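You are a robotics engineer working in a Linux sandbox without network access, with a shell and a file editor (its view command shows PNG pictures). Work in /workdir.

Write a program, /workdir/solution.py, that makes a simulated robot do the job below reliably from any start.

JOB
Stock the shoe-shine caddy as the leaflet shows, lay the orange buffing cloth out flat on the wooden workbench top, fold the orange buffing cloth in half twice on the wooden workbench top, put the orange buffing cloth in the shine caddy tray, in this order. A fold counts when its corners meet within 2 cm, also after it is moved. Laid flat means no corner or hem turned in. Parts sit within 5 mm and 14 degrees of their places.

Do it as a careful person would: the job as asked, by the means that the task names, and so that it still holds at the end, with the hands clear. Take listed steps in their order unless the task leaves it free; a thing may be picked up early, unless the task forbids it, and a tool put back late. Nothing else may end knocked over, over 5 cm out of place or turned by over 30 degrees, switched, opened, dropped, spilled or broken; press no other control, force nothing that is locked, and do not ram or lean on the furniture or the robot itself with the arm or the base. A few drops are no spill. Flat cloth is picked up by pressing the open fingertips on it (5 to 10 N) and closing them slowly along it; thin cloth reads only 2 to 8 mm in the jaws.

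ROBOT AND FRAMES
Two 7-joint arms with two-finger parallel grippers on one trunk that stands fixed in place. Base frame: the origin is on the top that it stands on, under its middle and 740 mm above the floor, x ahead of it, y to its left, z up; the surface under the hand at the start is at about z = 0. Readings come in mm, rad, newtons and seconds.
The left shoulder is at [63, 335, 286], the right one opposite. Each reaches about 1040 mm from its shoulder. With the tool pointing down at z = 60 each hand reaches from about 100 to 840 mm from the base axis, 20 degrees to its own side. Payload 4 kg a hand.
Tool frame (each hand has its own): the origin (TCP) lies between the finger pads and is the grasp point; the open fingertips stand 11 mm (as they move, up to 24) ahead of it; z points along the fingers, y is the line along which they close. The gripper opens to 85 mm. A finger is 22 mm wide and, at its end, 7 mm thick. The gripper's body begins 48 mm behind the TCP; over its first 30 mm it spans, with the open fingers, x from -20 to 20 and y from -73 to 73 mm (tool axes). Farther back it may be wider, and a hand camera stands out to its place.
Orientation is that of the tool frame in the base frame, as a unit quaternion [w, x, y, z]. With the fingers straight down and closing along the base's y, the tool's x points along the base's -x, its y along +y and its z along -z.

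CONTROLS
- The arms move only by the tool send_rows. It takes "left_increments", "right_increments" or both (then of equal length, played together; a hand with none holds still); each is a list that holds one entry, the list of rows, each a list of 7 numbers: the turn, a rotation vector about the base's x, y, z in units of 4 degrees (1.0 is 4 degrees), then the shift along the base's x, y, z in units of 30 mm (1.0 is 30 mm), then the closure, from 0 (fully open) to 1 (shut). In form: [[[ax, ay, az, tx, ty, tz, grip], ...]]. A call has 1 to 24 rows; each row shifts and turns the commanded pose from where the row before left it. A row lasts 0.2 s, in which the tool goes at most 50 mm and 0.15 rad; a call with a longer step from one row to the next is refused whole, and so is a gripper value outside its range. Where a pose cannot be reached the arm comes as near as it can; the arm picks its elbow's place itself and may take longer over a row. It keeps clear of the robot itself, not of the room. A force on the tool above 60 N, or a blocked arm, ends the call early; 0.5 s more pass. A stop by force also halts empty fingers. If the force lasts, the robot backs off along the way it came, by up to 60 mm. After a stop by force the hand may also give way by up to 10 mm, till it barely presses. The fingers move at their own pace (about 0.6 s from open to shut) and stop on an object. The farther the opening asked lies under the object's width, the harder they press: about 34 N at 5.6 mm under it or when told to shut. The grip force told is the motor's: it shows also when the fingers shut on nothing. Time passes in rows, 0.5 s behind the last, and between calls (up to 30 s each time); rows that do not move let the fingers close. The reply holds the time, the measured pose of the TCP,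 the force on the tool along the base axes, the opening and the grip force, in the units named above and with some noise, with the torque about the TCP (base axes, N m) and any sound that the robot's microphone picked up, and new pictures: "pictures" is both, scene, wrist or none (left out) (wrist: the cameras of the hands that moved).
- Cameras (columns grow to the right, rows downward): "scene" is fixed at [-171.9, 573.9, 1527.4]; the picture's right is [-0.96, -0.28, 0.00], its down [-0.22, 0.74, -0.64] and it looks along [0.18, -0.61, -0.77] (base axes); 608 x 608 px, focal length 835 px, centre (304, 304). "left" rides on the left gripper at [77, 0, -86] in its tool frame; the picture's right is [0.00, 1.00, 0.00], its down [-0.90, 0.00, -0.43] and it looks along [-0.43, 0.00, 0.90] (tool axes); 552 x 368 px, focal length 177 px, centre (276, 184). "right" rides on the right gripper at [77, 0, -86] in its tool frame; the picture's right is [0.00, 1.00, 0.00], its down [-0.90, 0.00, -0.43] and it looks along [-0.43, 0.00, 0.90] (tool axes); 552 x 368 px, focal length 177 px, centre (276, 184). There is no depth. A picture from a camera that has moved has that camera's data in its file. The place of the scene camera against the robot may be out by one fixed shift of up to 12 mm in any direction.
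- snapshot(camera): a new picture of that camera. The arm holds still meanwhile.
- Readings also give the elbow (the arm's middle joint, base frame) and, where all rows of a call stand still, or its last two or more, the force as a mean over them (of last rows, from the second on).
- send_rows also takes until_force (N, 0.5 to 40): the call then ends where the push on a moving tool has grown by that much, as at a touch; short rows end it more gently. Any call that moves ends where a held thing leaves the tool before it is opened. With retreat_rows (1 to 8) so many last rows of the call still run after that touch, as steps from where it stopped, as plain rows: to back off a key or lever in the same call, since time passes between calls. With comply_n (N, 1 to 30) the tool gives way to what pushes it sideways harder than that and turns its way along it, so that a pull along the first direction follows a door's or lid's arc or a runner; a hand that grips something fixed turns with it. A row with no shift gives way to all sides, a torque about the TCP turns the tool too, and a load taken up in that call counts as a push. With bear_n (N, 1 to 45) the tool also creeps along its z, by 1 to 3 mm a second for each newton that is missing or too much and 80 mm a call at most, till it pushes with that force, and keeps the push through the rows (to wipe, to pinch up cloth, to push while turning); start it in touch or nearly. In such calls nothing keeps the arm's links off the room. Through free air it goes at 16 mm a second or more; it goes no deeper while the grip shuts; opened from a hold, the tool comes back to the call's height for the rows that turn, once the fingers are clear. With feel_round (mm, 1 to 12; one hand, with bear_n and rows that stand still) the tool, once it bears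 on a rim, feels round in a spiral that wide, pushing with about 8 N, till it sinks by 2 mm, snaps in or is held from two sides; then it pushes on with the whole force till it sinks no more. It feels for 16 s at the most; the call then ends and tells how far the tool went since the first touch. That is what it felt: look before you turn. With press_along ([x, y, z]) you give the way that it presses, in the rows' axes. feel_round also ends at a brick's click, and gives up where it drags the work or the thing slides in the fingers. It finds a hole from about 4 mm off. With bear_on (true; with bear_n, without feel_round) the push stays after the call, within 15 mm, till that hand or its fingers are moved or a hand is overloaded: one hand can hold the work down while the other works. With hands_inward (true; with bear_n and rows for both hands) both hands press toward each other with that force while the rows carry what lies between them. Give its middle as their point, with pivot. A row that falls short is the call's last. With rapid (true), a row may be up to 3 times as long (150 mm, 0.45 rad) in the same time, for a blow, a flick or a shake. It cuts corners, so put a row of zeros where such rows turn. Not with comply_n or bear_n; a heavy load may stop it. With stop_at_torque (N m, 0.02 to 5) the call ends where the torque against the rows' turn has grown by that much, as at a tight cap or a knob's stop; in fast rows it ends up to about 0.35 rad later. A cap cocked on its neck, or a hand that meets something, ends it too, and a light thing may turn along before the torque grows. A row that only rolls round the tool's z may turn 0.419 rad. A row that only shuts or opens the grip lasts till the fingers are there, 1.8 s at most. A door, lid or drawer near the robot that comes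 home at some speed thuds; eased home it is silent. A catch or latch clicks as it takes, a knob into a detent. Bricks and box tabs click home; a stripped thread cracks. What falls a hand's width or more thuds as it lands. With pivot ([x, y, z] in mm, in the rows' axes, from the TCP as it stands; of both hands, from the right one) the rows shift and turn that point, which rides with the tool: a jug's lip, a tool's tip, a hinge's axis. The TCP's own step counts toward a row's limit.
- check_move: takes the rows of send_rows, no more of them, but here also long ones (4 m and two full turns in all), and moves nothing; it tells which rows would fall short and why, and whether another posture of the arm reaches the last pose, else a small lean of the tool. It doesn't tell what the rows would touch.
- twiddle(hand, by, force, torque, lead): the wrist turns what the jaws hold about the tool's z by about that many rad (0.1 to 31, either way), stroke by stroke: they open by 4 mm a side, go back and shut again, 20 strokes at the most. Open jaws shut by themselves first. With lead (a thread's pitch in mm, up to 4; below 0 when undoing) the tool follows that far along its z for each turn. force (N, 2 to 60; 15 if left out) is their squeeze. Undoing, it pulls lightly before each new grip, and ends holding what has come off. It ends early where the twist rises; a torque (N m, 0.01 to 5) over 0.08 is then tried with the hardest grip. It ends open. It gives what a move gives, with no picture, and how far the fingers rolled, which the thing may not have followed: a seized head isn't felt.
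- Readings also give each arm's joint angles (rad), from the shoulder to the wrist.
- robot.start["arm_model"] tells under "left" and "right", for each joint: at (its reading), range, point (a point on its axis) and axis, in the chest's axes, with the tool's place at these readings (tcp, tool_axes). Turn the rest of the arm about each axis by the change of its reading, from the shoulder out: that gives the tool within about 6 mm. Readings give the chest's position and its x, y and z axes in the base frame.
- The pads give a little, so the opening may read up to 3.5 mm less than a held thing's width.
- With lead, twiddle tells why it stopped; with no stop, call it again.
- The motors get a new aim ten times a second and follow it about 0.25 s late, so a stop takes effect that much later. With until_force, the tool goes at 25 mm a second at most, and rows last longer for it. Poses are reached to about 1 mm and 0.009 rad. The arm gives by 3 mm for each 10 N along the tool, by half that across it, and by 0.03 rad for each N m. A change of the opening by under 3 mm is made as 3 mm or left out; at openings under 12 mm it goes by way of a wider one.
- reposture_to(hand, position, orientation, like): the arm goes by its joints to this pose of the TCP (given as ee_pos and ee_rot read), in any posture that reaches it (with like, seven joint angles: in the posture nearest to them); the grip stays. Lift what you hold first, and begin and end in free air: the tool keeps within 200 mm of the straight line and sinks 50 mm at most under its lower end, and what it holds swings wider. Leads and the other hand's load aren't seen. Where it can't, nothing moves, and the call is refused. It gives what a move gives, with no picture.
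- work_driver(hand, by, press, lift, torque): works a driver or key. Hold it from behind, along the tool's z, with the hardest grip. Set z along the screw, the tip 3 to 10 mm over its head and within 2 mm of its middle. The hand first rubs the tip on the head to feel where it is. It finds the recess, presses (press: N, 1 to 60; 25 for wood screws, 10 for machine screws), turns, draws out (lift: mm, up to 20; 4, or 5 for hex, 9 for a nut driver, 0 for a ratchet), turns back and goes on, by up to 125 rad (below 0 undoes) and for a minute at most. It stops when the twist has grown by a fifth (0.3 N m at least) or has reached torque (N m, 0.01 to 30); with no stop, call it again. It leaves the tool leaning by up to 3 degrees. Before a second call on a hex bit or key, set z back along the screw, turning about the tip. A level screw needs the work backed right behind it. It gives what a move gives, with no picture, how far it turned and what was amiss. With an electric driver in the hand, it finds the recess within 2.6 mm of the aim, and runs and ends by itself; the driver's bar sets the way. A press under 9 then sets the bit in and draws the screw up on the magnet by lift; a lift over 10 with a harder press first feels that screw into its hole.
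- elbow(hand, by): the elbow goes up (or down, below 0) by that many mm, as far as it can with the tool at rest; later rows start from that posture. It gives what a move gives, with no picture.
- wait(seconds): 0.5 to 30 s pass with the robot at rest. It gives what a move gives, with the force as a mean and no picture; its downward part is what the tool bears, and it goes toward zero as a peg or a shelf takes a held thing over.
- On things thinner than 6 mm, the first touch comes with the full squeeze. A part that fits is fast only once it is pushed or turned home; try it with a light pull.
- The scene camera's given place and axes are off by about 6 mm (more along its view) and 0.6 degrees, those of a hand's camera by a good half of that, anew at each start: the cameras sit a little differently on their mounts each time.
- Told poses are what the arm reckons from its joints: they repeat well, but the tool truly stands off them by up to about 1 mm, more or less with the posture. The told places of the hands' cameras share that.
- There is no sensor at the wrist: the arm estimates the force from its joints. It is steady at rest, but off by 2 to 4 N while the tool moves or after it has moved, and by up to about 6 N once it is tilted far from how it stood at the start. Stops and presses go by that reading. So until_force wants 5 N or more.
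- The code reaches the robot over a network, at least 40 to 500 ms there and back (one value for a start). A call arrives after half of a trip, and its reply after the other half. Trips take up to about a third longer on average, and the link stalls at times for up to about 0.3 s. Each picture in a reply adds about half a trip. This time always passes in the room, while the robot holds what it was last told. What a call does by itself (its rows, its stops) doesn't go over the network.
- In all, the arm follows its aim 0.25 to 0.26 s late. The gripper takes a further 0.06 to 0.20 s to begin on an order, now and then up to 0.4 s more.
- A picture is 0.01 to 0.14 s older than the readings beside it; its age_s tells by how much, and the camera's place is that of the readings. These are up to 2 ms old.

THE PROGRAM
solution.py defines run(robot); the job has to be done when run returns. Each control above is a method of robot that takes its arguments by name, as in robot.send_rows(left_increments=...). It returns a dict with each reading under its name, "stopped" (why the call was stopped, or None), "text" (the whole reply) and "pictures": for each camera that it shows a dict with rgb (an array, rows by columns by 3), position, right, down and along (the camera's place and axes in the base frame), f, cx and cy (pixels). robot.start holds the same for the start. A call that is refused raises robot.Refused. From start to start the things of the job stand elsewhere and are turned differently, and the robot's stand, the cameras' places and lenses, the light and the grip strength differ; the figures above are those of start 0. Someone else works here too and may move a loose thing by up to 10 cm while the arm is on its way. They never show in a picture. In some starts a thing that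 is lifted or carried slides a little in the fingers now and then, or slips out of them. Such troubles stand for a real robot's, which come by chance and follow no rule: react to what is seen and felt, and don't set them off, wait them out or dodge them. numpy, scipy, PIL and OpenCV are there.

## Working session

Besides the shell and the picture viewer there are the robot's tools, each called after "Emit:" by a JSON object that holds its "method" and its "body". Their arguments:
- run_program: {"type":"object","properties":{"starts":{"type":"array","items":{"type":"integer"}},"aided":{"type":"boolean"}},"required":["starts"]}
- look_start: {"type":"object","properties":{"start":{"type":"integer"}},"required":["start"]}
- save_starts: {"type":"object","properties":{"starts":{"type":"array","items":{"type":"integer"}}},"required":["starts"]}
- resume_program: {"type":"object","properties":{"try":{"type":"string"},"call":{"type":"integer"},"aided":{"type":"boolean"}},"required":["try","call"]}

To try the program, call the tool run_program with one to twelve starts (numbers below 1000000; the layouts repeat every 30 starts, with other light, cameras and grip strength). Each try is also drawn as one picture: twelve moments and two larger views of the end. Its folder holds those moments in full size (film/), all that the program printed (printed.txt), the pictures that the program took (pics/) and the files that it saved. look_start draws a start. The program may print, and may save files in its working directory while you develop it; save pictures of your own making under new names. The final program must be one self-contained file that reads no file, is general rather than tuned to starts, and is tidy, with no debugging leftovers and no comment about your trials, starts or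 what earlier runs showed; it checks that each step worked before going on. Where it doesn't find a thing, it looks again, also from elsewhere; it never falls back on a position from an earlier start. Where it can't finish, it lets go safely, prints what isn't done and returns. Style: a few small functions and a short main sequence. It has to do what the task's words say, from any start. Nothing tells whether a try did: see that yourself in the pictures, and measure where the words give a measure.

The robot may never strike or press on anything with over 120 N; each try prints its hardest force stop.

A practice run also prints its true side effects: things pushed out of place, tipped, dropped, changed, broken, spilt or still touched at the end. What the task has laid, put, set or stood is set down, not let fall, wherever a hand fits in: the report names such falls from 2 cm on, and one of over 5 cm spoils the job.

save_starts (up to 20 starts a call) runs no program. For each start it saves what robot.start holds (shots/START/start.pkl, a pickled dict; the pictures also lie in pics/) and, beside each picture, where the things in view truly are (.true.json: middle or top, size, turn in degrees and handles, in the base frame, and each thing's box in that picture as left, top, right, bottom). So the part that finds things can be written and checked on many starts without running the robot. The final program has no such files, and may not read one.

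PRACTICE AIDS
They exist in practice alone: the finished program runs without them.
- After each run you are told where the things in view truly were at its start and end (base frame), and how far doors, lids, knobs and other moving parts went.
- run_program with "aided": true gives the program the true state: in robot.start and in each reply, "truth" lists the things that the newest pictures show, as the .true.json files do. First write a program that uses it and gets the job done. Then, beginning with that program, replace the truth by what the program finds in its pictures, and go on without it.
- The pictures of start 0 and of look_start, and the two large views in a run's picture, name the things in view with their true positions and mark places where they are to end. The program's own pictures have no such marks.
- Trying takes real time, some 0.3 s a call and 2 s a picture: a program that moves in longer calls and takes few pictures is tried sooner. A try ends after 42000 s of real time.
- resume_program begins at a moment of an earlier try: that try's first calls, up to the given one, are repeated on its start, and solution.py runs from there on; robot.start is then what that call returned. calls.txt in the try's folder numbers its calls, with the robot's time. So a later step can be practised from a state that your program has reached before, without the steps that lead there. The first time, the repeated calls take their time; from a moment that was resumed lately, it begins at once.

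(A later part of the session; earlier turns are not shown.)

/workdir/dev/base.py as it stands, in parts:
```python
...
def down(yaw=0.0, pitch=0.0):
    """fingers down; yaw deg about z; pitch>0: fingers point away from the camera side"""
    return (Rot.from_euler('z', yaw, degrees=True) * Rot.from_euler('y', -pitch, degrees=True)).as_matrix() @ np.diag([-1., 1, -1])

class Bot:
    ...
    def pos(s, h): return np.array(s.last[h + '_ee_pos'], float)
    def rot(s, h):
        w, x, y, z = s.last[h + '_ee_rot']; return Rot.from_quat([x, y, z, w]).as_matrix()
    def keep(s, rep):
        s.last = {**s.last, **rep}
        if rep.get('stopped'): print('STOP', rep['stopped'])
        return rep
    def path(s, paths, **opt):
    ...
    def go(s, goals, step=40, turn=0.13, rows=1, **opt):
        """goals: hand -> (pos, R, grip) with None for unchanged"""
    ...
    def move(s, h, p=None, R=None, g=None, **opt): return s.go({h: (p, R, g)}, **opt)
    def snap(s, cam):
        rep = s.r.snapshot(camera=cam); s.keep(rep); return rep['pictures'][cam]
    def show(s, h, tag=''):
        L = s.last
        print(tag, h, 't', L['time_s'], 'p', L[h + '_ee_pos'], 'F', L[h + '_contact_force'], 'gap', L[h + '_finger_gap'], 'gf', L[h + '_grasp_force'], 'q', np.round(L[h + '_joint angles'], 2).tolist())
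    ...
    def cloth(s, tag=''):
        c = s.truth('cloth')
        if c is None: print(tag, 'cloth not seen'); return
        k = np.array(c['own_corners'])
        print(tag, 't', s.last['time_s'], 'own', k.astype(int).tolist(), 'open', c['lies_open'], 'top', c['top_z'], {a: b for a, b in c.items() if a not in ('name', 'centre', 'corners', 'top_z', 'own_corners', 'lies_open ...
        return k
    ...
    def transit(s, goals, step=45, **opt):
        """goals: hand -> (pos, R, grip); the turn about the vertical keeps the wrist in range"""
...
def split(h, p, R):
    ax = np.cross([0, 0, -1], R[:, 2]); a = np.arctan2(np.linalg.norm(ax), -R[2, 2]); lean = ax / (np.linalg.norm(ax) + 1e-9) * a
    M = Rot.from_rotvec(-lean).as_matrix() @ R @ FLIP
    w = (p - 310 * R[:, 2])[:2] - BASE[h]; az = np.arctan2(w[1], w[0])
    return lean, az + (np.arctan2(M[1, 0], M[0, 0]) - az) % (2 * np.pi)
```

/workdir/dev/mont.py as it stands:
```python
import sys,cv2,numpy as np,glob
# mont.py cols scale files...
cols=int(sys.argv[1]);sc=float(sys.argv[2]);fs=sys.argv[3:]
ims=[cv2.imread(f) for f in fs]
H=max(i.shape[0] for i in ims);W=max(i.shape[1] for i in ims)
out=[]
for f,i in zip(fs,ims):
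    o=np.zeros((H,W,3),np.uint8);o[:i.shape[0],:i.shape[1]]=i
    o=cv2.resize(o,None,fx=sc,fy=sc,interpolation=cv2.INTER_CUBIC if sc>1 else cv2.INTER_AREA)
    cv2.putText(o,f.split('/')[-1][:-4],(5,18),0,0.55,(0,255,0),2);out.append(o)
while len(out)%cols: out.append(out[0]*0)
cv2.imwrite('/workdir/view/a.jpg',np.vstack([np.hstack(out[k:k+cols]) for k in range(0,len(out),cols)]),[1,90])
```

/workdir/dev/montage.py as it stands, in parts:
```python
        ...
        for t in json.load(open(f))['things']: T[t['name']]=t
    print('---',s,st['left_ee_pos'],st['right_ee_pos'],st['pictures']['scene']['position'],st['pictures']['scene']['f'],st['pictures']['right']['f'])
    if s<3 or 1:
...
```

View /workdir/view/a.jpg

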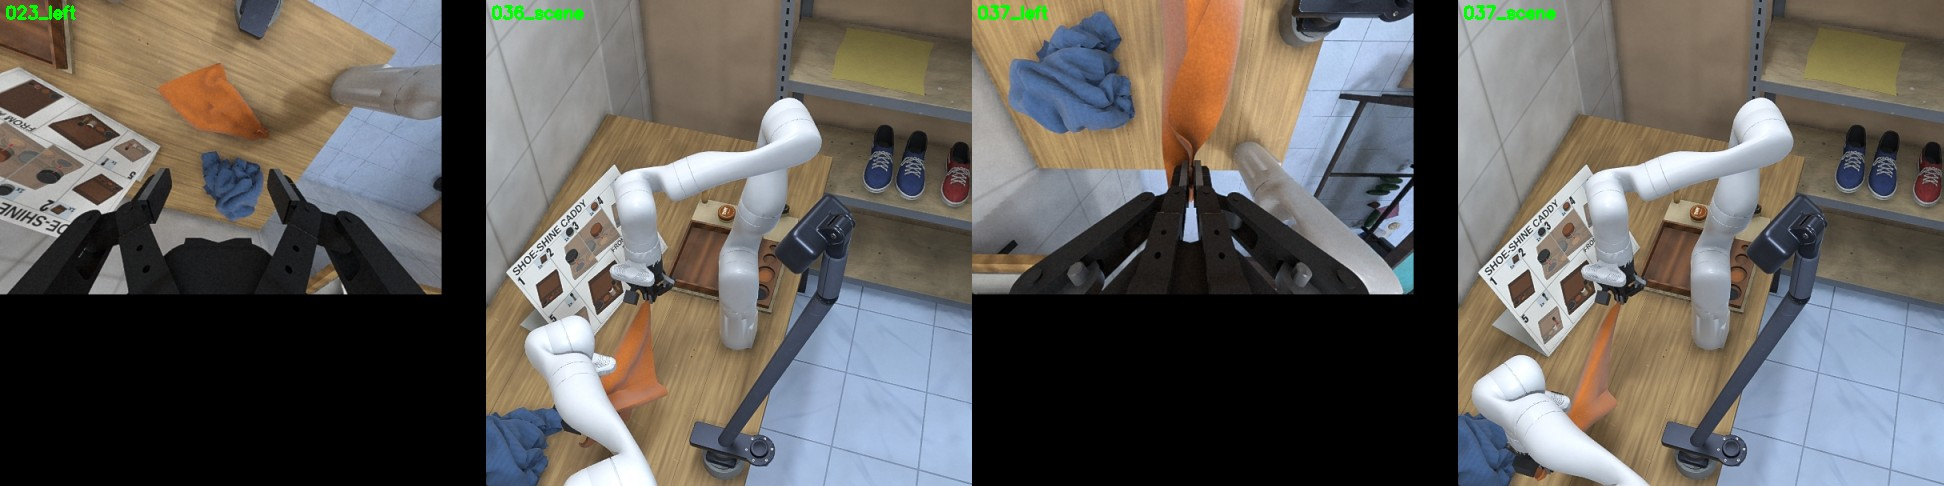

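```bash
cd /workdir; cat >> dev/base.py <<'E'
def top_view(P, x0=480, y0=330, n=(480, 660), s=1.0, z=0):
    X, Y = np.meshgrid(x0 - np.arange(n[0]) * s, y0 - np.arange(n[1]) * s, indexing='ij')
    d = np.stack([X, Y, X * 0 + z], -1) - P['position']; w = np.maximum(d @ P['along'], 1)
    return cv2.remap(P['rgb'], (P['cx'] - .5 + P['f'] * (d @ P['right']) / w).astype('f4'), (P['cy'] - .5 + P['f'] * (d @ P['down']) / w).astype('f4'), cv2.INTER_CUBIC)
def look(b, tag, h='left', at=(230, 0), yaw=20, z=330):
    o = 'right' if h == 'left' else 'left'
    b.transit({h: ([*at, z], down(yaw), 0), o: ([260, -480, 340] if o == 'right' else [330, 330, 340], down(200), 0)})
    P = b.snap(h); k = b.cloth(tag); T = top_view(P)[:, :, ::-1].copy()
    for i, c in enumerate(k): cv2.putText(T, str(i), (int(330 - c[1]), int(480 - c[0])), 0, .5, (255, 0, 0), 1); cv2.circle(T, (int(330 - c[1]), int(480 - c[0])), 2, (255, 0, 0), -1)
    cv2.imwrite(f'top_{tag}.png', T); return k
def qpinch(b, T, g=0.5, n=7, rows=5):
    b.go({h: ([p[0], p[1], 60], None, g) for h, p in T.items()})
    b.go({h: ([p[0], p[1], 27], None, g) for h, p in T.items()}, step=15)
    t = b.last['time_s']
    b.go({h: (None, None, g) for h in T}, rows=2, bear_n=n)
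    for h in T: b.show(h, 'bear')
    b.go({h: (None, None, 1.0) for h in T}, rows=rows, bear_n=n)
    for h in T: b.show(h, 'pinch')
def release(b, hs, g=0.7):
    b.go({h: (None, None, g) for h in hs}, rows=2)
    b.go({h: (b.pos(h) + [0, 0, 130], None, None) for h in hs}, step=30)
E
cat > dev/e4.py <<'E'
def run(robot):
    b = Bot(robot)
    b.go({'left': ([110, 150, 260], down(90,-25), None), 'right': ([110, -200, 260], down(270,-25), None)}, step=20); b.show('left'); b.show('right')
    b.go({'left': ([300, 200, 32], down(90), None), 'right': ([300, -180, 32], down(270), None)}, step=20)
    release(b, ('left', 'right'))
    k = look(b, 'a')
E
cat dev/base.py dev/e4.py > solution.py
```

```text
(no output)
```

Emit:
{"method": "resume_program", "body": {"try": "runs/005_start0", "call": 25, "aided": true}}

```text
start 0: the program ran to its end; ended at 97 s after 6 calls; force stops 0; side effects: none; picture: runs/006_start0/film.png
truly, at the start (base frame, mm): black polish tin middle [50.0, -776.0, 21.0], turned -118.0 degrees; tan polish tin middle [200.0, -712.0, 24.0], turned -90.0 degrees; leather cream bottle middle [117.0, -712.0, 48.0], turned -90.0 degrees; polish dauber middle [282.0, -753.0, 55.0], turned -126.0 degrees; orange buffing cloth middle [165.0, -146.0, 23.0], its own corners [[127.0, -121.0, 1.0], [72.0, -190.0, 13.0], [191.0, -102.0, 31.0], [194.0, -26.0, 1.0]], 22% lying open; wooden workbench top top [340.0, -340.0, 0.0], turned -90.0 degrees; shine caddy tray top [181.0, -535.0, 18.0], turned -90.0 degrees; shining board middle [145.0, -590.0, 6.0], turned -90.0 degrees; blue work t-shirt middle [482.0, 143.0, 44.0], its own corners (two of the hem, then the upper outer ends) [[388.0, 135.0, 4.0], [492.0, 161.0,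 2.0], [401.0, 14.0, 12.0], [413.0, 202.0, 1.0]], the middle of its top edge [592.0, 111.0, 4.0], 12% lying open; wooden shine caddy middle [145.0, -535.0, 28.0], turned -90.0 degrees; caddy leaflet middle [479.0, -377.0, 133.0], turned -105.0 degrees
truly, at the end (base frame, mm): black polish tin middle [50.0, -776.0, 21.0], turned -118.0 degrees; tan polish tin middle [200.0, -712.0, 24.0], turned -90.0 degrees; leather cream bottle middle [117.0, -712.0, 48.0], turned -90.0 degrees; polish dauber middle [282.0, -753.0, 55.0], turned -126.0 degrees; orange buffing cloth middle [141.0, -12.0, 13.0], its own corners [[192.0, -29.0, 1.0], [147.0, -202.0, 1.0], [55.0, -60.0, 1.0], [141.0, 166.0, 1.0]], 37% lying open; wooden workbench top top [340.0, -340.0, 0.0], turned -90.0 degrees; shine caddy tray top [181.0, -535.0, 18.0], turned -90.0 degrees; wooden shine caddy middle [145.0, -535.0, 28.0], turned -90.0 degrees; caddy leaflet middle [479.0, -377.0, 133.0], turned -105.0 degrees; shining board middle [145.0, -590.0, 6.0], turned -90.0 degrees; blue work t-shirt middle [482.0, 143.0, 44.0], its own corners (two of the hem, then the upper outer ends) [[388.0, 135.0, 4.0], [492.0, 161.0, 2.0], [401.0, 14.0, 12.0], [413.0, 202.0, 1.0]], the middle of its top edge [592.0, 111.0, 4.0], 12% lying open
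 left t 88.1 p [110.5, 150.4, 260.4] F [1.1, 1.1, -1.0] gap 3.2 gf 8.9 q [0.51, -0.57, -0.09, 2.46, -0.47, 1.06, 1.18]
 right t 88.1 p [109.3, -200.5, 260.1] F [0.5, -0.2, 0.9] gap 2.0 gf 34.5 q [0.4, -0.67, 0.11, 2.48, -0.37, 1.21, 1.37]
a t 96.8 own [[192, -29, 1], [147, -202, 1], [55, -60, 1], [141, 166, 1]] open 0.37 top 36.0 {}
```

```bash
cd /workdir; cat runs/005_start0/calls.txt | tr '\n' ';'; R=$(ls -d runs/* | tail -1); ls $R; python3 dev/mont.py 1 1 $R/top_*.png
```

```text
1 2.0 s send_rows;2 4.1 s send_rows;3 6.3 s send_rows;4 6.6 s snapshot;5 8.8 s send_rows;6 13.8 s send_rows;7 21.4 s send_rows;8 25.7 s send_rows;9 27.6 s send_rows;10 27.9 s check_move;11 31.1 s send_rows;12 35.2 s send_rows;13 37.5 s send_rows;14 39.4 s send_rows;15 40.7 s send_rows;16 43.2 s send_rows;17 48.9 s send_rows;18 51.6 s send_rows;19 54.0 s send_rows;20 56.0 s send_rows;21 63.5 s send_rows;22 65.5 s send_rows;23 78.0 s send_rows;24 81.2 s send_rows;25 85.6 s send_rows;calls.txt
film
film.png
pics
printed.txt
solution.py
top_a.png
```

View /workdir/view/a.jpg

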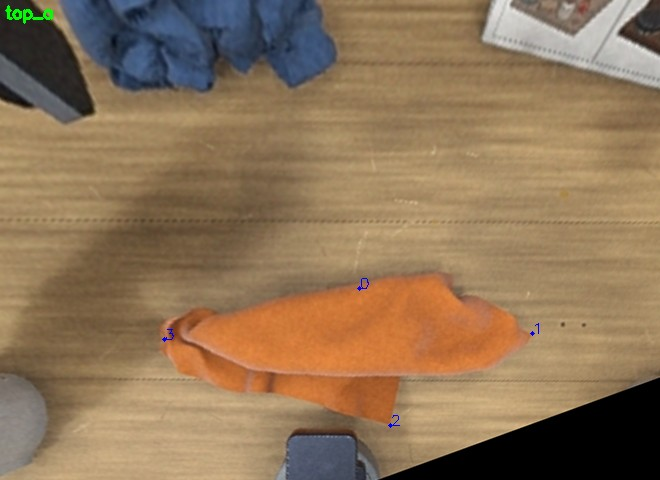

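```bash
cd /workdir; R=$(ls -d runs/* | tail -1); tail -7 $R/calls.txt; ls $R/film; python3 dev/mont.py 4 0.7 $(ls $R/film/*.png | sed -n '2p;4p;6p;8p;9p;10p;11p;12p')
```

```text
25 85.6 s send_rows
26 88.1 s send_rows
27 90.1 s send_rows
28 91.8 s send_rows
29 93.5 s send_rows
30 96.8 s send_rows
31 97.0 s snapshot
00_21s.png
01_28s.png
02_35s.png
03_41s.png
04_49s.png
05_54s.png
06_63s.png
07_78s.png
08_86s.png
09_92s.png
10_97s.png
11_97s.png
```

View /workdir/view/a.jpg

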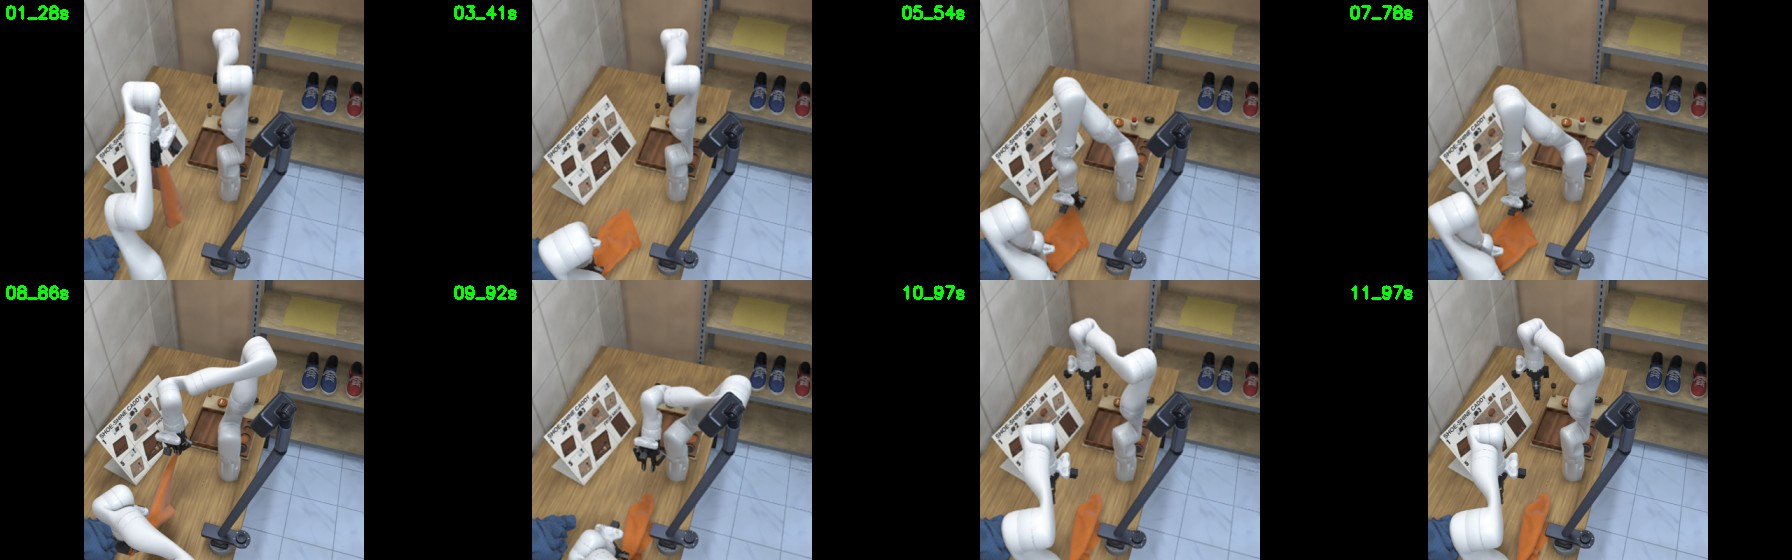

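```bash
cd /workdir; python3 - <<'E'
s=open('dev/base.py').read()
s=s.replace("""        if rep.get('stopped'): print('STOP', rep['stopped'])
""","""        for l in rep['text'].split('\\n'):
            if not l.startswith(('time_s', 'left_', 'right_', 'chest', 'left joints', 'right joints')): print('  !', rep.get('time_s'), bool(rep.get('stopped')), l[:200])
""")
open('dev/base.py','w').write(s)
E
cat > dev/s1.py <<'E'
def run(robot):
    import pickle
    b = Bot(robot); D = []; T = {}
    def shot(h, tag, p, R):
        r = b.transit({h: (p, R, 0)}, pictures='wrist')
        for t in r['truth']: T[t['name']] = t
        D.append(dict(tag=tag, side=h, pic=r['pictures'][h], pos=b.pos(h), rot=b.rot(h), gap=r[h + '_finger_gap'], q=r[h + '_joint angles']))
        e = np.linalg.norm(b.pos(h) - p)
        if e > 3: print('short', tag, e, r[h + '_joint angles'])
    b.go({h: ([*b.pos(h)[:2], 400], None, 0) for h in ('left', 'right')})
    b.transit({'left': ([300, 250, 400], down(90), 0)})
    shot('right', 'survey', [300, -620, 430], down(90))
    c = T['wooden shine caddy']; a = c['yaw']; e1 = np.array([np.cos(np.radians(a)), np.sin(np.radians(a)), 0]); e2 = np.array([-e1[1], e1[0], 0]); o = np.array([*c['centre'][:2], 0])
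    at = lambda u, v, z: o + u * e1 + v * e2 + [0, 0, z]
    shot('right', 'parts0', at(230, 110, 300), down(a + 180))
    shot('right', 'parts1', at(230, -90, 230), down(a + 180))
    for n in ('black polish tin', 'tan polish tin', 'leather cream bottle', 'polish dauber'):
        p = np.array(T[n]['centre']); z = 150
        shot('right', n + '0', [p[0], p[1], z], down(a + 180))
        shot('right', n + '1', [p[0], p[1], z], down(a + 180 + (70 if (p - o) @ e2 < 100 else -70)))
    shot('right', 'wells0', at(50, -110, 140), down(a + 180, 10))
    shot('right', 'wells1', at(20, -130, 170), down(a + 100, 0))
    shot('right', 'wells2', at(30, -70, 170), down(a + 260, 0))
    b.move('right', [*b.pos('right')[:2], 400])
    b.transit({'right': ([300, -600, 400], down(120), 0)})
    shot('left', 'bench0', [250, 130, 420], down(0))
    shot('left', 'bench1', [230, -100, 400], down(0))
    shot('left', 'bench2', [200, -100, 400], down(90))
    b.transit({'left': ([300, 250, 400], down(90), 0)})
    shot('right', 'bench3', [300, -250, 420], down(180))
    shot('right', 'bench4', [230, -100, 400], down(180))
    pickle.dump((D, T), open('data.pkl', 'wb'))
E
cat dev/base.py dev/s1.py > solution.py
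```

```text
(no output)
```

Emit:
{"method": "run_program", "body": {"starts": [1,2,3,6,12,14,16,18,20,22,23,26], "aided": true}}

```text
start 1: the program ran to its end; ended at 64 s after 24 calls; force stops 0; side effects: none; picture: runs/007_start1/film.png
truly, at the start (base frame, mm): black polish tin middle [8.0, -728.0, 24.0], turned -45.0 degrees; tan polish tin middle [93.0, -728.0, 24.0], turned 13.0 degrees; leather cream bottle middle [110.0, -807.0, 36.0], turned 30.0 degrees; polish dauber middle [343.0, -722.0, 13.0], turned 95.0 degrees; orange buffing cloth middle [244.0, -180.0, 19.0], its own corners [[196.0, -141.0, 1.0], [143.0, -215.0, 11.0], [290.0, -169.0, 1.0], [268.0, -67.0, 2.0]], 23% lying open; wooden workbench top top [340.0, -340.0, 0.0], turned -90.0 degrees; shine caddy tray top [181.0, -535.0, 18.0], turned -90.0 degrees; caddy leaflet middle [500.0, -375.0, 133.0], turned -94.0 degrees; blue work t-shirt middle [482.0, 143.0, 44.0], its own corners (two of the hem, then the upper outer ends) [[388.0, 135.0, 4.0], [492.0, 162.0, 2.0], [401.0, 14.0, 12.0], [413.0, 202.0, 1.0]], the middle of its top edge [592.0, 111.0, 4.0], 12% lying open; wooden shine caddy middle [145.0, -535.0, 28.0], turned -90.0 degrees; shining board middle [145.0, -590.0, 6.0], turned -90.0 degrees
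truly, at the end (base frame, mm): black polish tin middle [8.0, -728.0, 24.0], turned -45.0 degrees; tan polish tin middle [93.0, -728.0, 24.0], turned 13.0 degrees; leather cream bottle middle [110.0, -807.0, 36.0], turned 30.0 degrees; polish dauber middle [343.0, -722.0, 13.0], turned 95.0 degrees; orange buffing cloth middle [244.0, -180.0, 19.0], its own corners [[196.0, -141.0, 1.0], [143.0, -215.0, 11.0], [290.0, -169.0, 1.0], [268.0, -67.0, 2.0]], 23% lying open; wooden workbench top top [340.0, -340.0, 0.0], turned -90.0 degrees; shine caddy tray top [181.0, -535.0, 18.0], turned -90.0 degrees; blue work t-shirt middle [482.0, 143.0, 44.0], its own corners (two of the hem, then the upper outer ends) [[388.0, 135.0, 4.0], [492.0, 162.0, 2.0], [401.0, 14.0, 12.0], [413.0, 202.0, 1.0]], the middle of its top edge [592.0, 111.0, 4.0], 12% lying open

start 2: the program ran to its end; ended at 67 s after 24 calls; force stops 0; side effects: none; picture: runs/007_start2/film.png
truly, at the start (base frame, mm): black polish tin middle [435.0, -764.0, 24.0], turned -63.0 degrees; tan polish tin middle [516.0, -690.0, 24.0], turned -40.0 degrees; leather cream bottle middle [631.0, -751.0, 18.0], turned -137.0 degrees; polish dauber middle [668.0, -535.0, 13.0], turned -27.0 degrees; orange buffing cloth middle [213.0, -203.0, 18.0], its own corners [[165.0, -217.0, 1.0], [173.0, -308.0, 13.0], [218.0, -155.0, 10.0], [153.0, -101.0, 1.0]], 25% lying open; wooden workbench top top [410.0, -283.0, 0.0], turned -45.0 degrees; shine caddy tray top [436.0, -533.0, 18.0], turned -45.0 degrees; caddy leaflet middle [514.0, -210.0, 133.0], turned -30.0 degrees; wooden shine caddy middle [410.0, -558.0, 28.0], turned -45.0 degrees; shining board middle [449.0, -597.0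, 6.0], turned -45.0 degrees
truly, at the end (base frame, mm): black polish tin middle [435.0, -764.0, 24.0], turned -63.0 degrees; tan polish tin middle [516.0, -690.0, 24.0], turned -40.0 degrees; polish dauber middle [668.0, -535.0, 13.0], turned -27.0 degrees; orange buffing cloth middle [213.0, -203.0, 18.0], its own corners [[165.0, -217.0, 1.0], [173.0, -308.0, 13.0], [218.0, -155.0, 10.0], [153.0, -101.0, 1.0]], 25% lying open; wooden workbench top top [410.0, -283.0, 0.0], turned -45.0 degrees; shine caddy tray top [436.0, -533.0, 18.0], turned -45.0 degrees; blue work t-shirt middle [169.0, 159.0, 44.0], its own corners (two of the hem, then the upper outer ends) [[108.0, 87.0, 4.0], [163.0, 180.0, 2.0], [203.0, 11.0, 12.0], [78.0, 152.0, 1.0]], the middle of its top edge [270.0, 214.0, 4.0], 12% lying open; caddy leaflet middle [514.0, -210.0, 133.0], turned -30.0 degrees
  ! 1.2 False left hand out of reach, approached as far as the arm can: row 2 (row 2: joint 6 at its end (1 is at the shoulder); short by 37.0 mm and 0.0 rad)
  ! 10.9 False right hand out of reach, approached as far as the arm can: row 9 (row 9: joint 4, 6 at its end (1 is at the shoulder); short by 12.0 mm and 0.017 rad)
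short parts0 11.160936209172668 [-0.492, 1.086, 0.188, 0.049, -0.185, 2.007, -0.311]
  ! 61.7 False the left upper arm leant on something, up to 31 N
  ! 64.0 False the left upper arm leant on something, up to 27 N
  ! 66.3 False the left upper arm leant on something, up to 25 N

start 3: the program ran to its end; ended at 60 s after 24 calls; force stops 0; side effects: none; picture: runs/007_start3/film.png
truly, at the start (base frame, mm): black polish tin middle [13.0, -775.0, 21.0], turned -149.0 degrees; tan polish tin middle [138.0, -784.0, 19.0], turned -27.0 degrees; leather cream bottle middle [117.0, -712.0, 48.0], turned -90.0 degrees; polish dauber middle [232.0, -752.0, 55.0], turned 76.0 degrees; orange buffing cloth middle [254.0, -198.0, 18.0], its own corners [[209.0, -168.0, 1.0], [153.0, -216.0, 11.0], [315.0, -170.0, 1.0], [297.0, -103.0, 2.0]], 22% lying open; wooden workbench top top [340.0, -340.0, 0.0], turned -90.0 degrees; shine caddy tray top [181.0, -535.0, 18.0], turned -90.0 degrees; caddy leaflet middle [442.0, -398.0, 133.0], turned -90.0 degrees; blue work t-shirt middle [482.0, 143.0, 44.0], its own corners (two of the hem, then the upper outer ends) [[388.0, 135.0, 4.0], [492.0, 161.0, 2.0], [401.0, 14.0, 12.0], [413.0, 202.0, 1.0]], the middle of its top edge [592.0, 111.0, 4.0], 12% lying open; wooden shine caddy middle [145.0, -535.0, 28.0], turned -90.0 degrees; shining board middle [145.0, -590.0, 6.0], turned -90.0 degrees
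truly, at the end (base frame, mm): black polish tin middle [13.0, -775.0, 21.0], turned -149.0 degrees; tan polish tin middle [138.0, -784.0, 19.0], turned -27.0 degrees; leather cream bottle middle [117.0, -712.0, 48.0], turned -90.0 degrees; polish dauber middle [232.0, -752.0, 55.0], turned 76.0 degrees; orange buffing cloth middle [254.0, -198.0, 18.0], its own corners [[209.0, -168.0, 1.0], [153.0, -216.0, 11.0], [315.0, -170.0, 1.0], [297.0, -103.0, 2.0]], 22% lying open; wooden workbench top top [340.0, -340.0, 0.0], turned -90.0 degrees; shine caddy tray top [181.0, -535.0, 18.0], turned -90.0 degrees; blue work t-shirt middle [482.0, 143.0, 44.0], its own corners (two of the hem, then the upper outer ends) [[388.0, 135.0, 4.0], [492.0, 161.0, 2.0], [401.0, 14.0, 12.0], [413.0, 202.0, 1.0]], the middle of its top edge [592.0, 111.0, 4.0], 12% lying open

start 6: the program ran to its end; ended at 64 s after 24 calls; force stops 0; side effects: none; picture: runs/007_start6/film.png
truly, at the start (base frame, mm): black polish tin middle [494.0, -815.0, 21.0], turned 24.0 degrees; tan polish tin middle [602.0, -718.0, 19.0], turned -134.0 degrees; leather cream bottle middle [545.0, -688.0, 48.0], turned -138.0 degrees; polish dauber middle [649.0, -617.0, 55.0], turned 86.0 degrees; orange buffing cloth middle [173.0, -191.0, 18.0], its own corners [[116.0, -192.0, 1.0], [118.0, -275.0, 15.0], [204.0, -126.0, 1.0], [125.0, -85.0, 2.0]], 22% lying open; wooden workbench top top [410.0, -283.0, 0.0], turned -45.0 degrees; shine caddy tray top [436.0, -533.0, 18.0], turned -45.0 degrees; wooden shine caddy middle [410.0, -559.0, 28.0], turned -45.0 degrees; shining board middle [449.0, -598.0, 6.0], turned -45.0 degrees; caddy leaflet middle [523.0, -228.0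, 133.0], turned -41.0 degrees; blue work t-shirt middle [169.0, 159.0, 44.0], its own corners (two of the hem, then the upper outer ends) [[108.0, 87.0, 4.0], [163.0, 180.0, 2.0], [203.0, 11.0, 12.0], [78.0, 152.0, 1.0]], the middle of its top edge [270.0, 214.0, 4.0], 12% lying open
truly, at the end (base frame, mm): black polish tin middle [494.0, -815.0, 21.0], turned 24.0 degrees; tan polish tin middle [602.0, -718.0, 19.0], turned -134.0 degrees; leather cream bottle middle [545.0, -688.0, 48.0], turned -138.0 degrees; polish dauber middle [649.0, -617.0, 55.0], turned 86.0 degrees; orange buffing cloth middle [173.0, -191.0, 18.0], its own corners [[116.0, -192.0, 1.0], [118.0, -275.0, 15.0], [204.0, -126.0, 1.0], [125.0, -85.0, 2.0]], 22% lying open; wooden workbench top top [410.0, -283.0, 0.0], turned -45.0 degrees; shine caddy tray top [436.0, -533.0, 18.0], turned -45.0 degrees; blue work t-shirt middle [169.0, 159.0, 44.0], its own corners (two of the hem, then the upper outer ends) [[108.0, 87.0, 4.0], [163.0, 180.0, 2.0], [203.0, 11.0, 12.0], [78.0, 152.0, 1.0]], the middle of its top edge [270.0, 214.0, 4.0], 12% lying open; caddy leaflet middle [523.0, -228.0, 133.0], turned -41.0 degrees
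  ! 10.1 False right hand out of reach, approached as far as the arm can: row 9 (row 9: joint 4, 6 at its end (1 is at the shoulder); short by 12.0 mm and 0.017 rad)
short parts0 11.589712957245256 [-0.494, 1.094, 0.096, 0.033, -0.091, 2.014, -0.311]
  ! 59.0 True the left upper arm leant on something, up to 60 N
  ! 59.0 True hardest press of base, trunk or arm so far: 55 N
  ! 59.0 True stops so far: 1
  ! 59.0 True stopped in row 9 (left hand): the arm was blocked (upper arm on something outside); the commanded pose is now the measured one
  ! 61.9 False the left upper arm leant on something, up to 12 N
  ! 61.9 False hardest press of base, trunk or arm so far: 55 N
  ! 61.9 False stops so far: 1
  ! 63.4 False the left upper arm leant on something, up to 9 N
  ! 63.4 False hardest press of base, trunk or arm so far: 55 N
  ! 63.4 False stops so far: 1

start 12: the program ran to its end; ended at 65 s after 24 calls; force stops 0; side effects: none; picture: runs/007_start12/film.png
truly, at the start (base frame, mm): black polish tin middle [459.0, -760.0, 24.0], turned -45.0 degrees; tan polish tin middle [552.0, -648.0, 24.0], turned 9.0 degrees; leather cream bottle middle [560.0, -793.0, 36.0], turned -106.0 degrees; polish dauber middle [691.0, -554.0, 13.0], turned -67.0 degrees; orange buffing cloth middle [216.0, -225.0, 23.0], its own corners [[162.0, -225.0, 1.0], [163.0, -310.0, 12.0], [217.0, -160.0, 25.0], [189.0, -111.0, 1.0]], 21% lying open; wooden workbench top top [410.0, -283.0, 0.0], turned -45.0 degrees; shine caddy tray top [436.0, -533.0, 18.0], turned -45.0 degrees; caddy leaflet middle [441.0, -165.0, 133.0], turned -46.0 degrees; wooden shine caddy middle [410.0, -559.0, 28.0], turned -45.0 degrees; shining board middle [449.0, -598.0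, 6.0], turned -45.0 degrees
truly, at the end (base frame, mm): black polish tin middle [459.0, -760.0, 24.0], turned -45.0 degrees; tan polish tin middle [552.0, -648.0, 24.0], turned 9.0 degrees; leather cream bottle middle [560.0, -793.0, 36.0], turned -106.0 degrees; polish dauber middle [691.0, -554.0, 13.0], turned -67.0 degrees; orange buffing cloth middle [216.0, -225.0, 23.0], its own corners [[162.0, -225.0, 1.0], [163.0, -310.0, 12.0], [217.0, -160.0, 25.0], [189.0, -111.0, 1.0]], 21% lying open; wooden workbench top top [410.0, -283.0, 0.0], turned -45.0 degrees; shine caddy tray top [436.0, -533.0, 18.0], turned -45.0 degrees; caddy leaflet middle [441.0, -165.0, 133.0], turned -46.0 degrees; blue work t-shirt middle [169.0, 159.0, 44.0], its own corners (two of the hem, then the upper outer ends) [[108.0, 87.0, 4.0], [163.0, 180.0, 2.0], [203.0, 11.0, 12.0], [78.0, 152.0, 1.0]], the middle of its top edge [270.0, 214.0, 4.0], 12% lying open
  ! 10.6 False right hand out of reach, approached as far as the arm can: row 9 (row 9: joint 4 at its end (1 is at the shoulder); short by 16.0 mm and 0.035 rad)
short parts0 16.162975465197302 [-0.501, 1.082, 0.042, 0.054, -0.044, 2.011, -0.325]
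  ! 60.3 False the left upper arm leant on something, up to 15 N
  ! 62.8 False the left upper arm leant on something, up to 14 N
  ! 64.5 False the left upper arm leant on something, up to 11 N

start 14: the program ran to its end; ended at 72 s after 24 calls; force stops 0; side effects: none; picture: runs/007_start14/film.png
truly, at the start (base frame, mm): black polish tin middle [37.0, -775.0, 21.0], turned 145.0 degrees; tan polish tin middle [148.0, -704.0, 24.0], turned -91.0 degrees; leather cream bottle middle [178.0, -834.0, 18.0], turned -179.0 degrees; polish dauber middle [269.0, -810.0, 13.0], turned 177.0 degrees; orange buffing cloth middle [194.0, -175.0, 22.0], its own corners [[150.0, -146.0, 1.0], [88.0, -205.0, 17.0], [286.0, -167.0, 1.0], [268.0, -118.0, 1.0]], 23% lying open; wooden workbench top top [340.0, -340.0, 0.0], turned -90.0 degrees; blue work t-shirt middle [482.0, 143.0, 44.0], its own corners (two of the hem, then the upper outer ends) [[388.0, 135.0, 4.0], [492.0, 161.0, 2.0], [401.0, 14.0, 12.0], [413.0, 202.0, 1.0]], the middle of its top edge [592.0, 111.0, 4.0], 12% lying open; caddy leaflet middle [494.0, -370.0, 133.0], turned -85.0 degrees; wooden shine caddy middle [145.0, -535.0, 28.0], turned -90.0 degrees; shining board middle [145.0, -590.0, 6.0], turned -90.0 degrees
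truly, at the end (base frame, mm): black polish tin middle [37.0, -775.0, 21.0], turned 145.0 degrees; tan polish tin middle [148.0, -704.0, 24.0], turned -91.0 degrees; leather cream bottle middle [178.0, -834.0, 18.0], turned -179.0 degrees; polish dauber middle [269.0, -810.0, 13.0], turned 177.0 degrees; orange buffing cloth middle [194.0, -175.0, 22.0], its own corners [[150.0, -146.0, 1.0], [88.0, -205.0, 17.0], [286.0, -167.0, 1.0], [268.0, -118.0, 1.0]], 23% lying open; wooden workbench top top [340.0, -340.0, 0.0], turned -90.0 degrees; shine caddy tray top [181.0, -535.0, 18.0], turned -90.0 degrees; blue work t-shirt middle [482.0, 143.0, 44.0], its own corners (two of the hem, then the upper outer ends) [[388.0, 135.0, 4.0], [492.0, 161.0, 2.0], [401.0, 14.0, 12.0], [413.0, 202.0, 1.0]], the middle of its top edge [592.0, 111.0, 4.0], 12% lying open

start 16: the program ran to its end; ended at 64 s after 24 calls; force stops 0; side effects: none; picture: runs/007_start16/film.png
truly, at the start (base frame, mm): black polish tin middle [5.0, -728.0, 24.0], turned 28.0 degrees; tan polish tin middle [222.0, -789.0, 18.0], turned -169.0 degrees; leather cream bottle middle [140.0, -740.0, 48.0], turned 37.0 degrees; polish dauber middle [343.0, -697.0, 13.0], turned 70.0 degrees; orange buffing cloth middle [180.0, -225.0, 17.0], its own corners [[135.0, -202.0, 1.0], [79.0, -242.0, 12.0], [243.0, -198.0, 2.0], [244.0, -142.0, 11.0]], 25% lying open; wooden workbench top top [340.0, -340.0, 0.0], turned -90.0 degrees; shine caddy tray top [181.0, -535.0, 18.0], turned -90.0 degrees; blue work t-shirt middle [482.0, 143.0, 44.0], its own corners (two of the hem, then the upper outer ends) [[388.0, 135.0, 4.0], [492.0, 161.0, 2.0], [401.0, 14.0, 12.0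], [413.0, 202.0, 1.0]], the middle of its top edge [592.0, 111.0, 4.0], 12% lying open; shining board middle [145.0, -590.0, 6.0], turned -90.0 degrees; wooden shine caddy middle [145.0, -535.0, 28.0], turned -90.0 degrees; caddy leaflet middle [458.0, -356.0, 133.0], turned -102.0 degrees
truly, at the end (base frame, mm): black polish tin middle [5.0, -728.0, 24.0], turned 28.0 degrees; tan polish tin middle [222.0, -789.0, 18.0], turned -169.0 degrees; leather cream bottle middle [140.0, -740.0, 48.0], turned 37.0 degrees; polish dauber middle [343.0, -697.0, 13.0], turned 70.0 degrees; orange buffing cloth middle [180.0, -225.0, 17.0], its own corners [[135.0, -202.0, 1.0], [79.0, -242.0, 12.0], [243.0, -198.0, 2.0], [244.0, -142.0, 11.0]], 25% lying open; wooden workbench top top [340.0, -340.0, 0.0], turned -90.0 degrees; shine caddy tray top [181.0, -535.0, 18.0], turned -90.0 degrees; blue work t-shirt middle [482.0, 143.0, 44.0], its own corners (two of the hem, then the upper outer ends) [[388.0, 135.0, 4.0], [492.0, 161.0, 2.0], [401.0, 14.0, 12.0], [413.0, 202.0, 1.0]], the middle of its top edge [592.0, 111.0, 4.0], 12% lying open

start 18: the program ran to its end; ended at 68 s after 24 calls; force stops 0; side effects: none; picture: runs/007_start18/film.png
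truly, at the start (base frame, mm): black polish tin middle [-20.0, -729.0, 21.0], turned -40.0 degrees; tan polish tin middle [163.0, -695.0, 24.0], turned -104.0 degrees; leather cream bottle middle [128.0, -834.0, 18.0], turned 0.0 degrees; polish dauber middle [270.0, -712.0, 55.0], turned -90.0 degrees; orange buffing cloth middle [185.0, -99.0, 23.0], its own corners [[138.0, -50.0, 1.0], [86.0, -121.0, 24.0], [198.0, -61.0, 40.0], [239.0, 8.0, 10.0]], 20% lying open; wooden workbench top top [340.0, -340.0, 0.0], turned -90.0 degrees; shine caddy tray top [181.0, -535.0, 18.0], turned -90.0 degrees; caddy leaflet middle [471.0, -348.0, 133.0], turned -101.0 degrees; blue work t-shirt middle [482.0, 143.0, 44.0], its own corners (two of the hem, then the upper outer ends) [[388.0, 135.0, 4.0], [492.0, 161.0, 2.0], [401.0, 14.0, 12.0], [413.0, 202.0, 1.0]], the middle of its top edge [592.0, 111.0, 4.0], 12% lying open; wooden shine caddy middle [145.0, -535.0, 28.0], turned -90.0 degrees
truly, at the end (base frame, mm): black polish tin middle [-20.0, -729.0, 21.0], turned -40.0 degrees; tan polish tin middle [163.0, -695.0, 24.0], turned -104.0 degrees; leather cream bottle middle [128.0, -834.0, 18.0], turned 0.0 degrees; polish dauber middle [270.0, -712.0, 55.0], turned -90.0 degrees; orange buffing cloth middle [185.0, -99.0, 23.0], its own corners [[138.0, -50.0, 1.0], [86.0, -121.0, 24.0], [198.0, -61.0, 40.0], [239.0, 8.0, 10.0]], 20% lying open; wooden workbench top top [340.0, -340.0, 0.0], turned -90.0 degrees; shine caddy tray top [181.0, -535.0, 18.0], turned -90.0 degrees; blue work t-shirt middle [482.0, 143.0, 44.0], its own corners (two of the hem, then the upper outer ends) [[388.0, 135.0, 4.0], [492.0, 161.0, 2.0], [401.0, 14.0, 12.0], [413.0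, 202.0, 1.0]], the middle of its top edge [592.0, 111.0, 4.0], 12% lying open

start 20: the program ran to its end; ended at 62 s after 24 calls; force stops 0; side effects: none; picture: runs/007_start20/film.png
truly, at the start (base frame, mm): black polish tin middle [-5.0, -778.0, 20.0], turned 65.0 degrees; tan polish tin middle [221.0, -803.0, 12.0], turned 92.0 degrees; leather cream bottle middle [83.0, -828.0, 18.0], turned -178.0 degrees; polish dauber middle [289.0, -758.0, 55.0], turned -20.0 degrees; orange buffing cloth middle [151.0, -175.0, 18.0], its own corners [[106.0, -151.0, 1.0], [48.0, -219.0, 15.0], [199.0, -143.0, 1.0], [197.0, -69.0, 9.0]], 25% lying open; wooden workbench top top [340.0, -340.0, 0.0], turned -90.0 degrees; caddy leaflet middle [477.0, -379.0, 133.0], turned -73.0 degrees; blue work t-shirt middle [482.0, 143.0, 44.0], its own corners (two of the hem, then the upper outer ends) [[388.0, 135.0, 4.0], [492.0, 162.0, 2.0], [401.0, 14.0, 12.0], [413.0, 202.0, 1.0]], the middle of its top edge [592.0, 111.0, 4.0], 12% lying open; wooden shine caddy middle [145.0, -535.0, 28.0], turned -90.0 degrees; shining board middle [145.0, -590.0, 6.0], turned -90.0 degrees
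truly, at the end (base frame, mm): black polish tin middle [-5.0, -778.0, 20.0], turned 65.0 degrees; tan polish tin middle [221.0, -803.0, 12.0], turned 92.0 degrees; leather cream bottle middle [83.0, -828.0, 18.0], turned -178.0 degrees; polish dauber middle [289.0, -758.0, 55.0], turned -20.0 degrees; orange buffing cloth middle [151.0, -175.0, 18.0], its own corners [[106.0, -151.0, 1.0], [48.0, -219.0, 15.0], [199.0, -143.0, 1.0], [197.0, -69.0, 9.0]], 25% lying open; wooden workbench top top [340.0, -340.0, 0.0], turned -90.0 degrees; shine caddy tray top [181.0, -535.0, 18.0], turned -90.0 degrees; blue work t-shirt middle [482.0, 143.0, 44.0], its own corners (two of the hem, then the upper outer ends) [[388.0, 135.0, 4.0], [492.0, 162.0, 2.0], [401.0, 14.0, 12.0], [413.0, 202.0, 1.0]], the middle of its top edge [592.0, 111.0, 4.0], 12% lying open

start 22: the program ran to its end; ended at 62 s after 24 calls; force stops 0; side effects: none; picture: runs/007_start22/film.png
truly, at the start (base frame, mm): black polish tin middle [448.0, -778.0, 24.0], turned -119.0 degrees; tan polish tin middle [599.0, -757.0, 12.0], turned -88.0 degrees; leather cream bottle middle [584.0, -638.0, 48.0], turned 113.0 degrees; polish dauber middle [651.0, -592.0, 55.0], turned 32.0 degrees; orange buffing cloth middle [240.0, -199.0, 20.0], its own corners [[186.0, -208.0, 1.0], [181.0, -283.0, 24.0], [269.0, -125.0, 1.0], [225.0, -86.0, 18.0]], 22% lying open; wooden workbench top top [410.0, -283.0, 0.0], turned -45.0 degrees; shine caddy tray top [436.0, -533.0, 18.0], turned -45.0 degrees; wooden shine caddy middle [410.0, -558.0, 28.0], turned -45.0 degrees; caddy leaflet middle [437.0, -163.0, 133.0], turned -50.0 degrees; shining board middle [449.0, -597.0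, 6.0], turned -45.0 degrees
truly, at the end (base frame, mm): black polish tin middle [448.0, -778.0, 24.0], turned -119.0 degrees; tan polish tin middle [599.0, -757.0, 12.0], turned -88.0 degrees; leather cream bottle middle [584.0, -638.0, 48.0], turned 113.0 degrees; polish dauber middle [651.0, -592.0, 55.0], turned 32.0 degrees; orange buffing cloth middle [240.0, -199.0, 20.0], its own corners [[186.0, -208.0, 1.0], [181.0, -283.0, 24.0], [269.0, -125.0, 1.0], [225.0, -86.0, 18.0]], 22% lying open; wooden workbench top top [410.0, -283.0, 0.0], turned -45.0 degrees; shine caddy tray top [436.0, -533.0, 18.0], turned -45.0 degrees; caddy leaflet middle [437.0, -163.0, 133.0], turned -50.0 degrees; blue work t-shirt middle [169.0, 159.0, 44.0], its own corners (two of the hem, then the upper outer ends) [[108.0, 87.0, 4.0], [163.0, 180.0, 2.0], [203.0, 11.0, 12.0], [78.0, 152.0, 1.0]], the middle of its top edge [270.0, 214.0, 4.0], 12% lying open
  ! 9.9 False right hand out of reach, approached as far as the arm can: row 9 (row 9: the arm is stretched; short by 13.0 mm and 0.035 rad)
short parts0 13.456243109122042 [-0.463, 1.051, 0.496, 0.131, -0.459, 1.974, -0.283]

start 23: the program ran to its end; ended at 63 s after 24 calls; force stops 0; side effects: none; picture: runs/007_start23/film.png
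truly, at the start (base frame, mm): black polish tin middle [24.0, -762.0, 24.0], turned -157.0 degrees; tan polish tin middle [201.0, -781.0, 19.0], turned 30.0 degrees; leather cream bottle middle [147.0, -707.0, 48.0], turned -15.0 degrees; polish dauber middle [17.0, -689.0, 55.0], turned 66.0 degrees; orange buffing cloth middle [244.0, -181.0, 21.0], its own corners [[194.0, -132.0, 1.0], [141.0, -181.0, 27.0], [293.0, -160.0, 1.0], [307.0, -106.0, 7.0]], 22% lying open; wooden workbench top top [340.0, -340.0, 0.0], turned -90.0 degrees; shine caddy tray top [181.0, -535.0, 18.0], turned -90.0 degrees; blue work t-shirt middle [482.0, 143.0, 44.0], its own corners (two of the hem, then the upper outer ends) [[388.0, 135.0, 4.0], [492.0, 162.0, 2.0], [401.0, 14.0, 12.0], [413.0, 202.0, 1.0]], the middle of its top edge [592.0, 111.0, 4.0], 12% lying open; shining board middle [145.0, -590.0, 6.0], turned -90.0 degrees; wooden shine caddy middle [145.0, -535.0, 28.0], turned -90.0 degrees; caddy leaflet middle [452.0, -405.0, 133.0], turned -92.0 degrees
truly, at the end (base frame, mm): black polish tin middle [24.0, -762.0, 24.0], turned -157.0 degrees; tan polish tin middle [201.0, -781.0, 19.0], turned 30.0 degrees; leather cream bottle middle [147.0, -707.0, 48.0], turned -15.0 degrees; polish dauber middle [17.0, -689.0, 55.0], turned 66.0 degrees; orange buffing cloth middle [244.0, -181.0, 21.0], its own corners [[194.0, -132.0, 1.0], [141.0, -181.0, 27.0], [293.0, -160.0, 1.0], [307.0, -106.0, 7.0]], 22% lying open; wooden workbench top top [340.0, -340.0, 0.0], turned -90.0 degrees; shine caddy tray top [181.0, -535.0, 18.0], turned -90.0 degrees; blue work t-shirt middle [482.0, 143.0, 44.0], its own corners (two of the hem, then the upper outer ends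) [[388.0, 135.0, 4.0], [492.0, 162.0, 2.0], [401.0, 14.0, 12.0], [413.0, 202.0, 1.0]], the middle of its top edge [592.0, 111.0, 4.0], 12% lying open
  ! 1.3 False left hand out of reach, approached as far as the arm can: row 2 (row 2: joint 6 at its end (1 is at the shoulder); short by 36.0 mm and 0.0 rad)

start 26: the program ran to its end; ended at 64 s after 24 calls; force stops 0; side effects: none; picture: runs/007_start26/film.png
truly, at the start (base frame, mm): black polish tin middle [11.0, -748.0, 24.0], turned -19.0 degrees; tan polish tin middle [209.0, -782.0, 19.0], turned -93.0 degrees; leather cream bottle middle [136.0, -829.0, 18.0], turned 179.0 degrees; polish dauber middle [284.0, -700.0, 55.0], turned -166.0 degrees; orange buffing cloth middle [150.0, -144.0, 18.0], its own corners [[103.0, -138.0, 1.0], [52.0, -197.0, 22.0], [192.0, -107.0, 1.0], [168.0, -41.0, 2.0]], 24% lying open; wooden workbench top top [340.0, -340.0, 0.0], turned -90.0 degrees; shine caddy tray top [181.0, -535.0, 18.0], turned -90.0 degrees; caddy leaflet middle [430.0, -253.0, 133.0], turned -93.0 degrees; blue work t-shirt middle [482.0, 143.0, 44.0], its own corners (two of the hem, then the upper outer ends) [[388.0, 135.0, 4.0], [492.0, 162.0, 2.0], [401.0, 14.0, 12.0], [413.0, 202.0, 1.0]], the middle of its top edge [592.0, 111.0, 4.0], 12% lying open; wooden shine caddy middle [145.0, -535.0, 28.0], turned -90.0 degrees; shining board middle [145.0, -590.0, 6.0], turned -90.0 degrees
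truly, at the end (base frame, mm): black polish tin middle [11.0, -748.0, 24.0], turned -19.0 degrees; tan polish tin middle [209.0, -782.0, 19.0], turned -93.0 degrees; leather cream bottle middle [136.0, -829.0, 18.0], turned 179.0 degrees; polish dauber middle [284.0, -700.0, 55.0], turned -166.0 degrees; orange buffing cloth middle [150.0, -144.0, 18.0], its own corners [[103.0, -138.0, 1.0], [52.0, -197.0, 22.0], [192.0, -107.0, 1.0], [168.0, -41.0, 2.0]], 24% lying open; wooden workbench top top [340.0, -340.0, 0.0], turned -90.0 degrees; shine caddy tray top [181.0, -535.0, 18.0], turned -90.0 degrees; caddy leaflet middle [430.0, -253.0, 133.0], turned -93.0 degrees; blue work t-shirt middle [482.0, 143.0, 44.0], its own corners (two of the hem, then the upper outer ends) [[388.0, 135.0, 4.0], [492.0, 162.0, 2.0], [401.0, 14.0, 12.0], [413.0, 202.0, 1.0]], the middle of its top edge [592.0, 111.0, 4.0], 12% lying open
```

```bash
cd /workdir; ls -l --time-style=full-iso runs/*/data.pkl | awk '{print $7,$9}'
```

```text
04:36:27.506546070 runs/007_start1/data.pkl
04:36:31.419548551 runs/007_start12/data.pkl
04:36:20.332467021 runs/007_start14/data.pkl
04:36:16.922545624 runs/007_start16/data.pkl
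04:36:18.245888758 runs/007_start18/data.pkl
04:36:31.170840093 runs/007_start2/data.pkl
04:36:16.942545625 runs/007_start20/data.pkl
04:36:17.610545653 runs/007_start22/data.pkl
04:36:27.294546061 runs/007_start23/data.pkl
04:36:26.678546035 runs/007_start26/data.pkl
04:36:24.654545950 runs/007_start3/data.pkl
04:36:19.262545723 runs/007_start6/data.pkl
```

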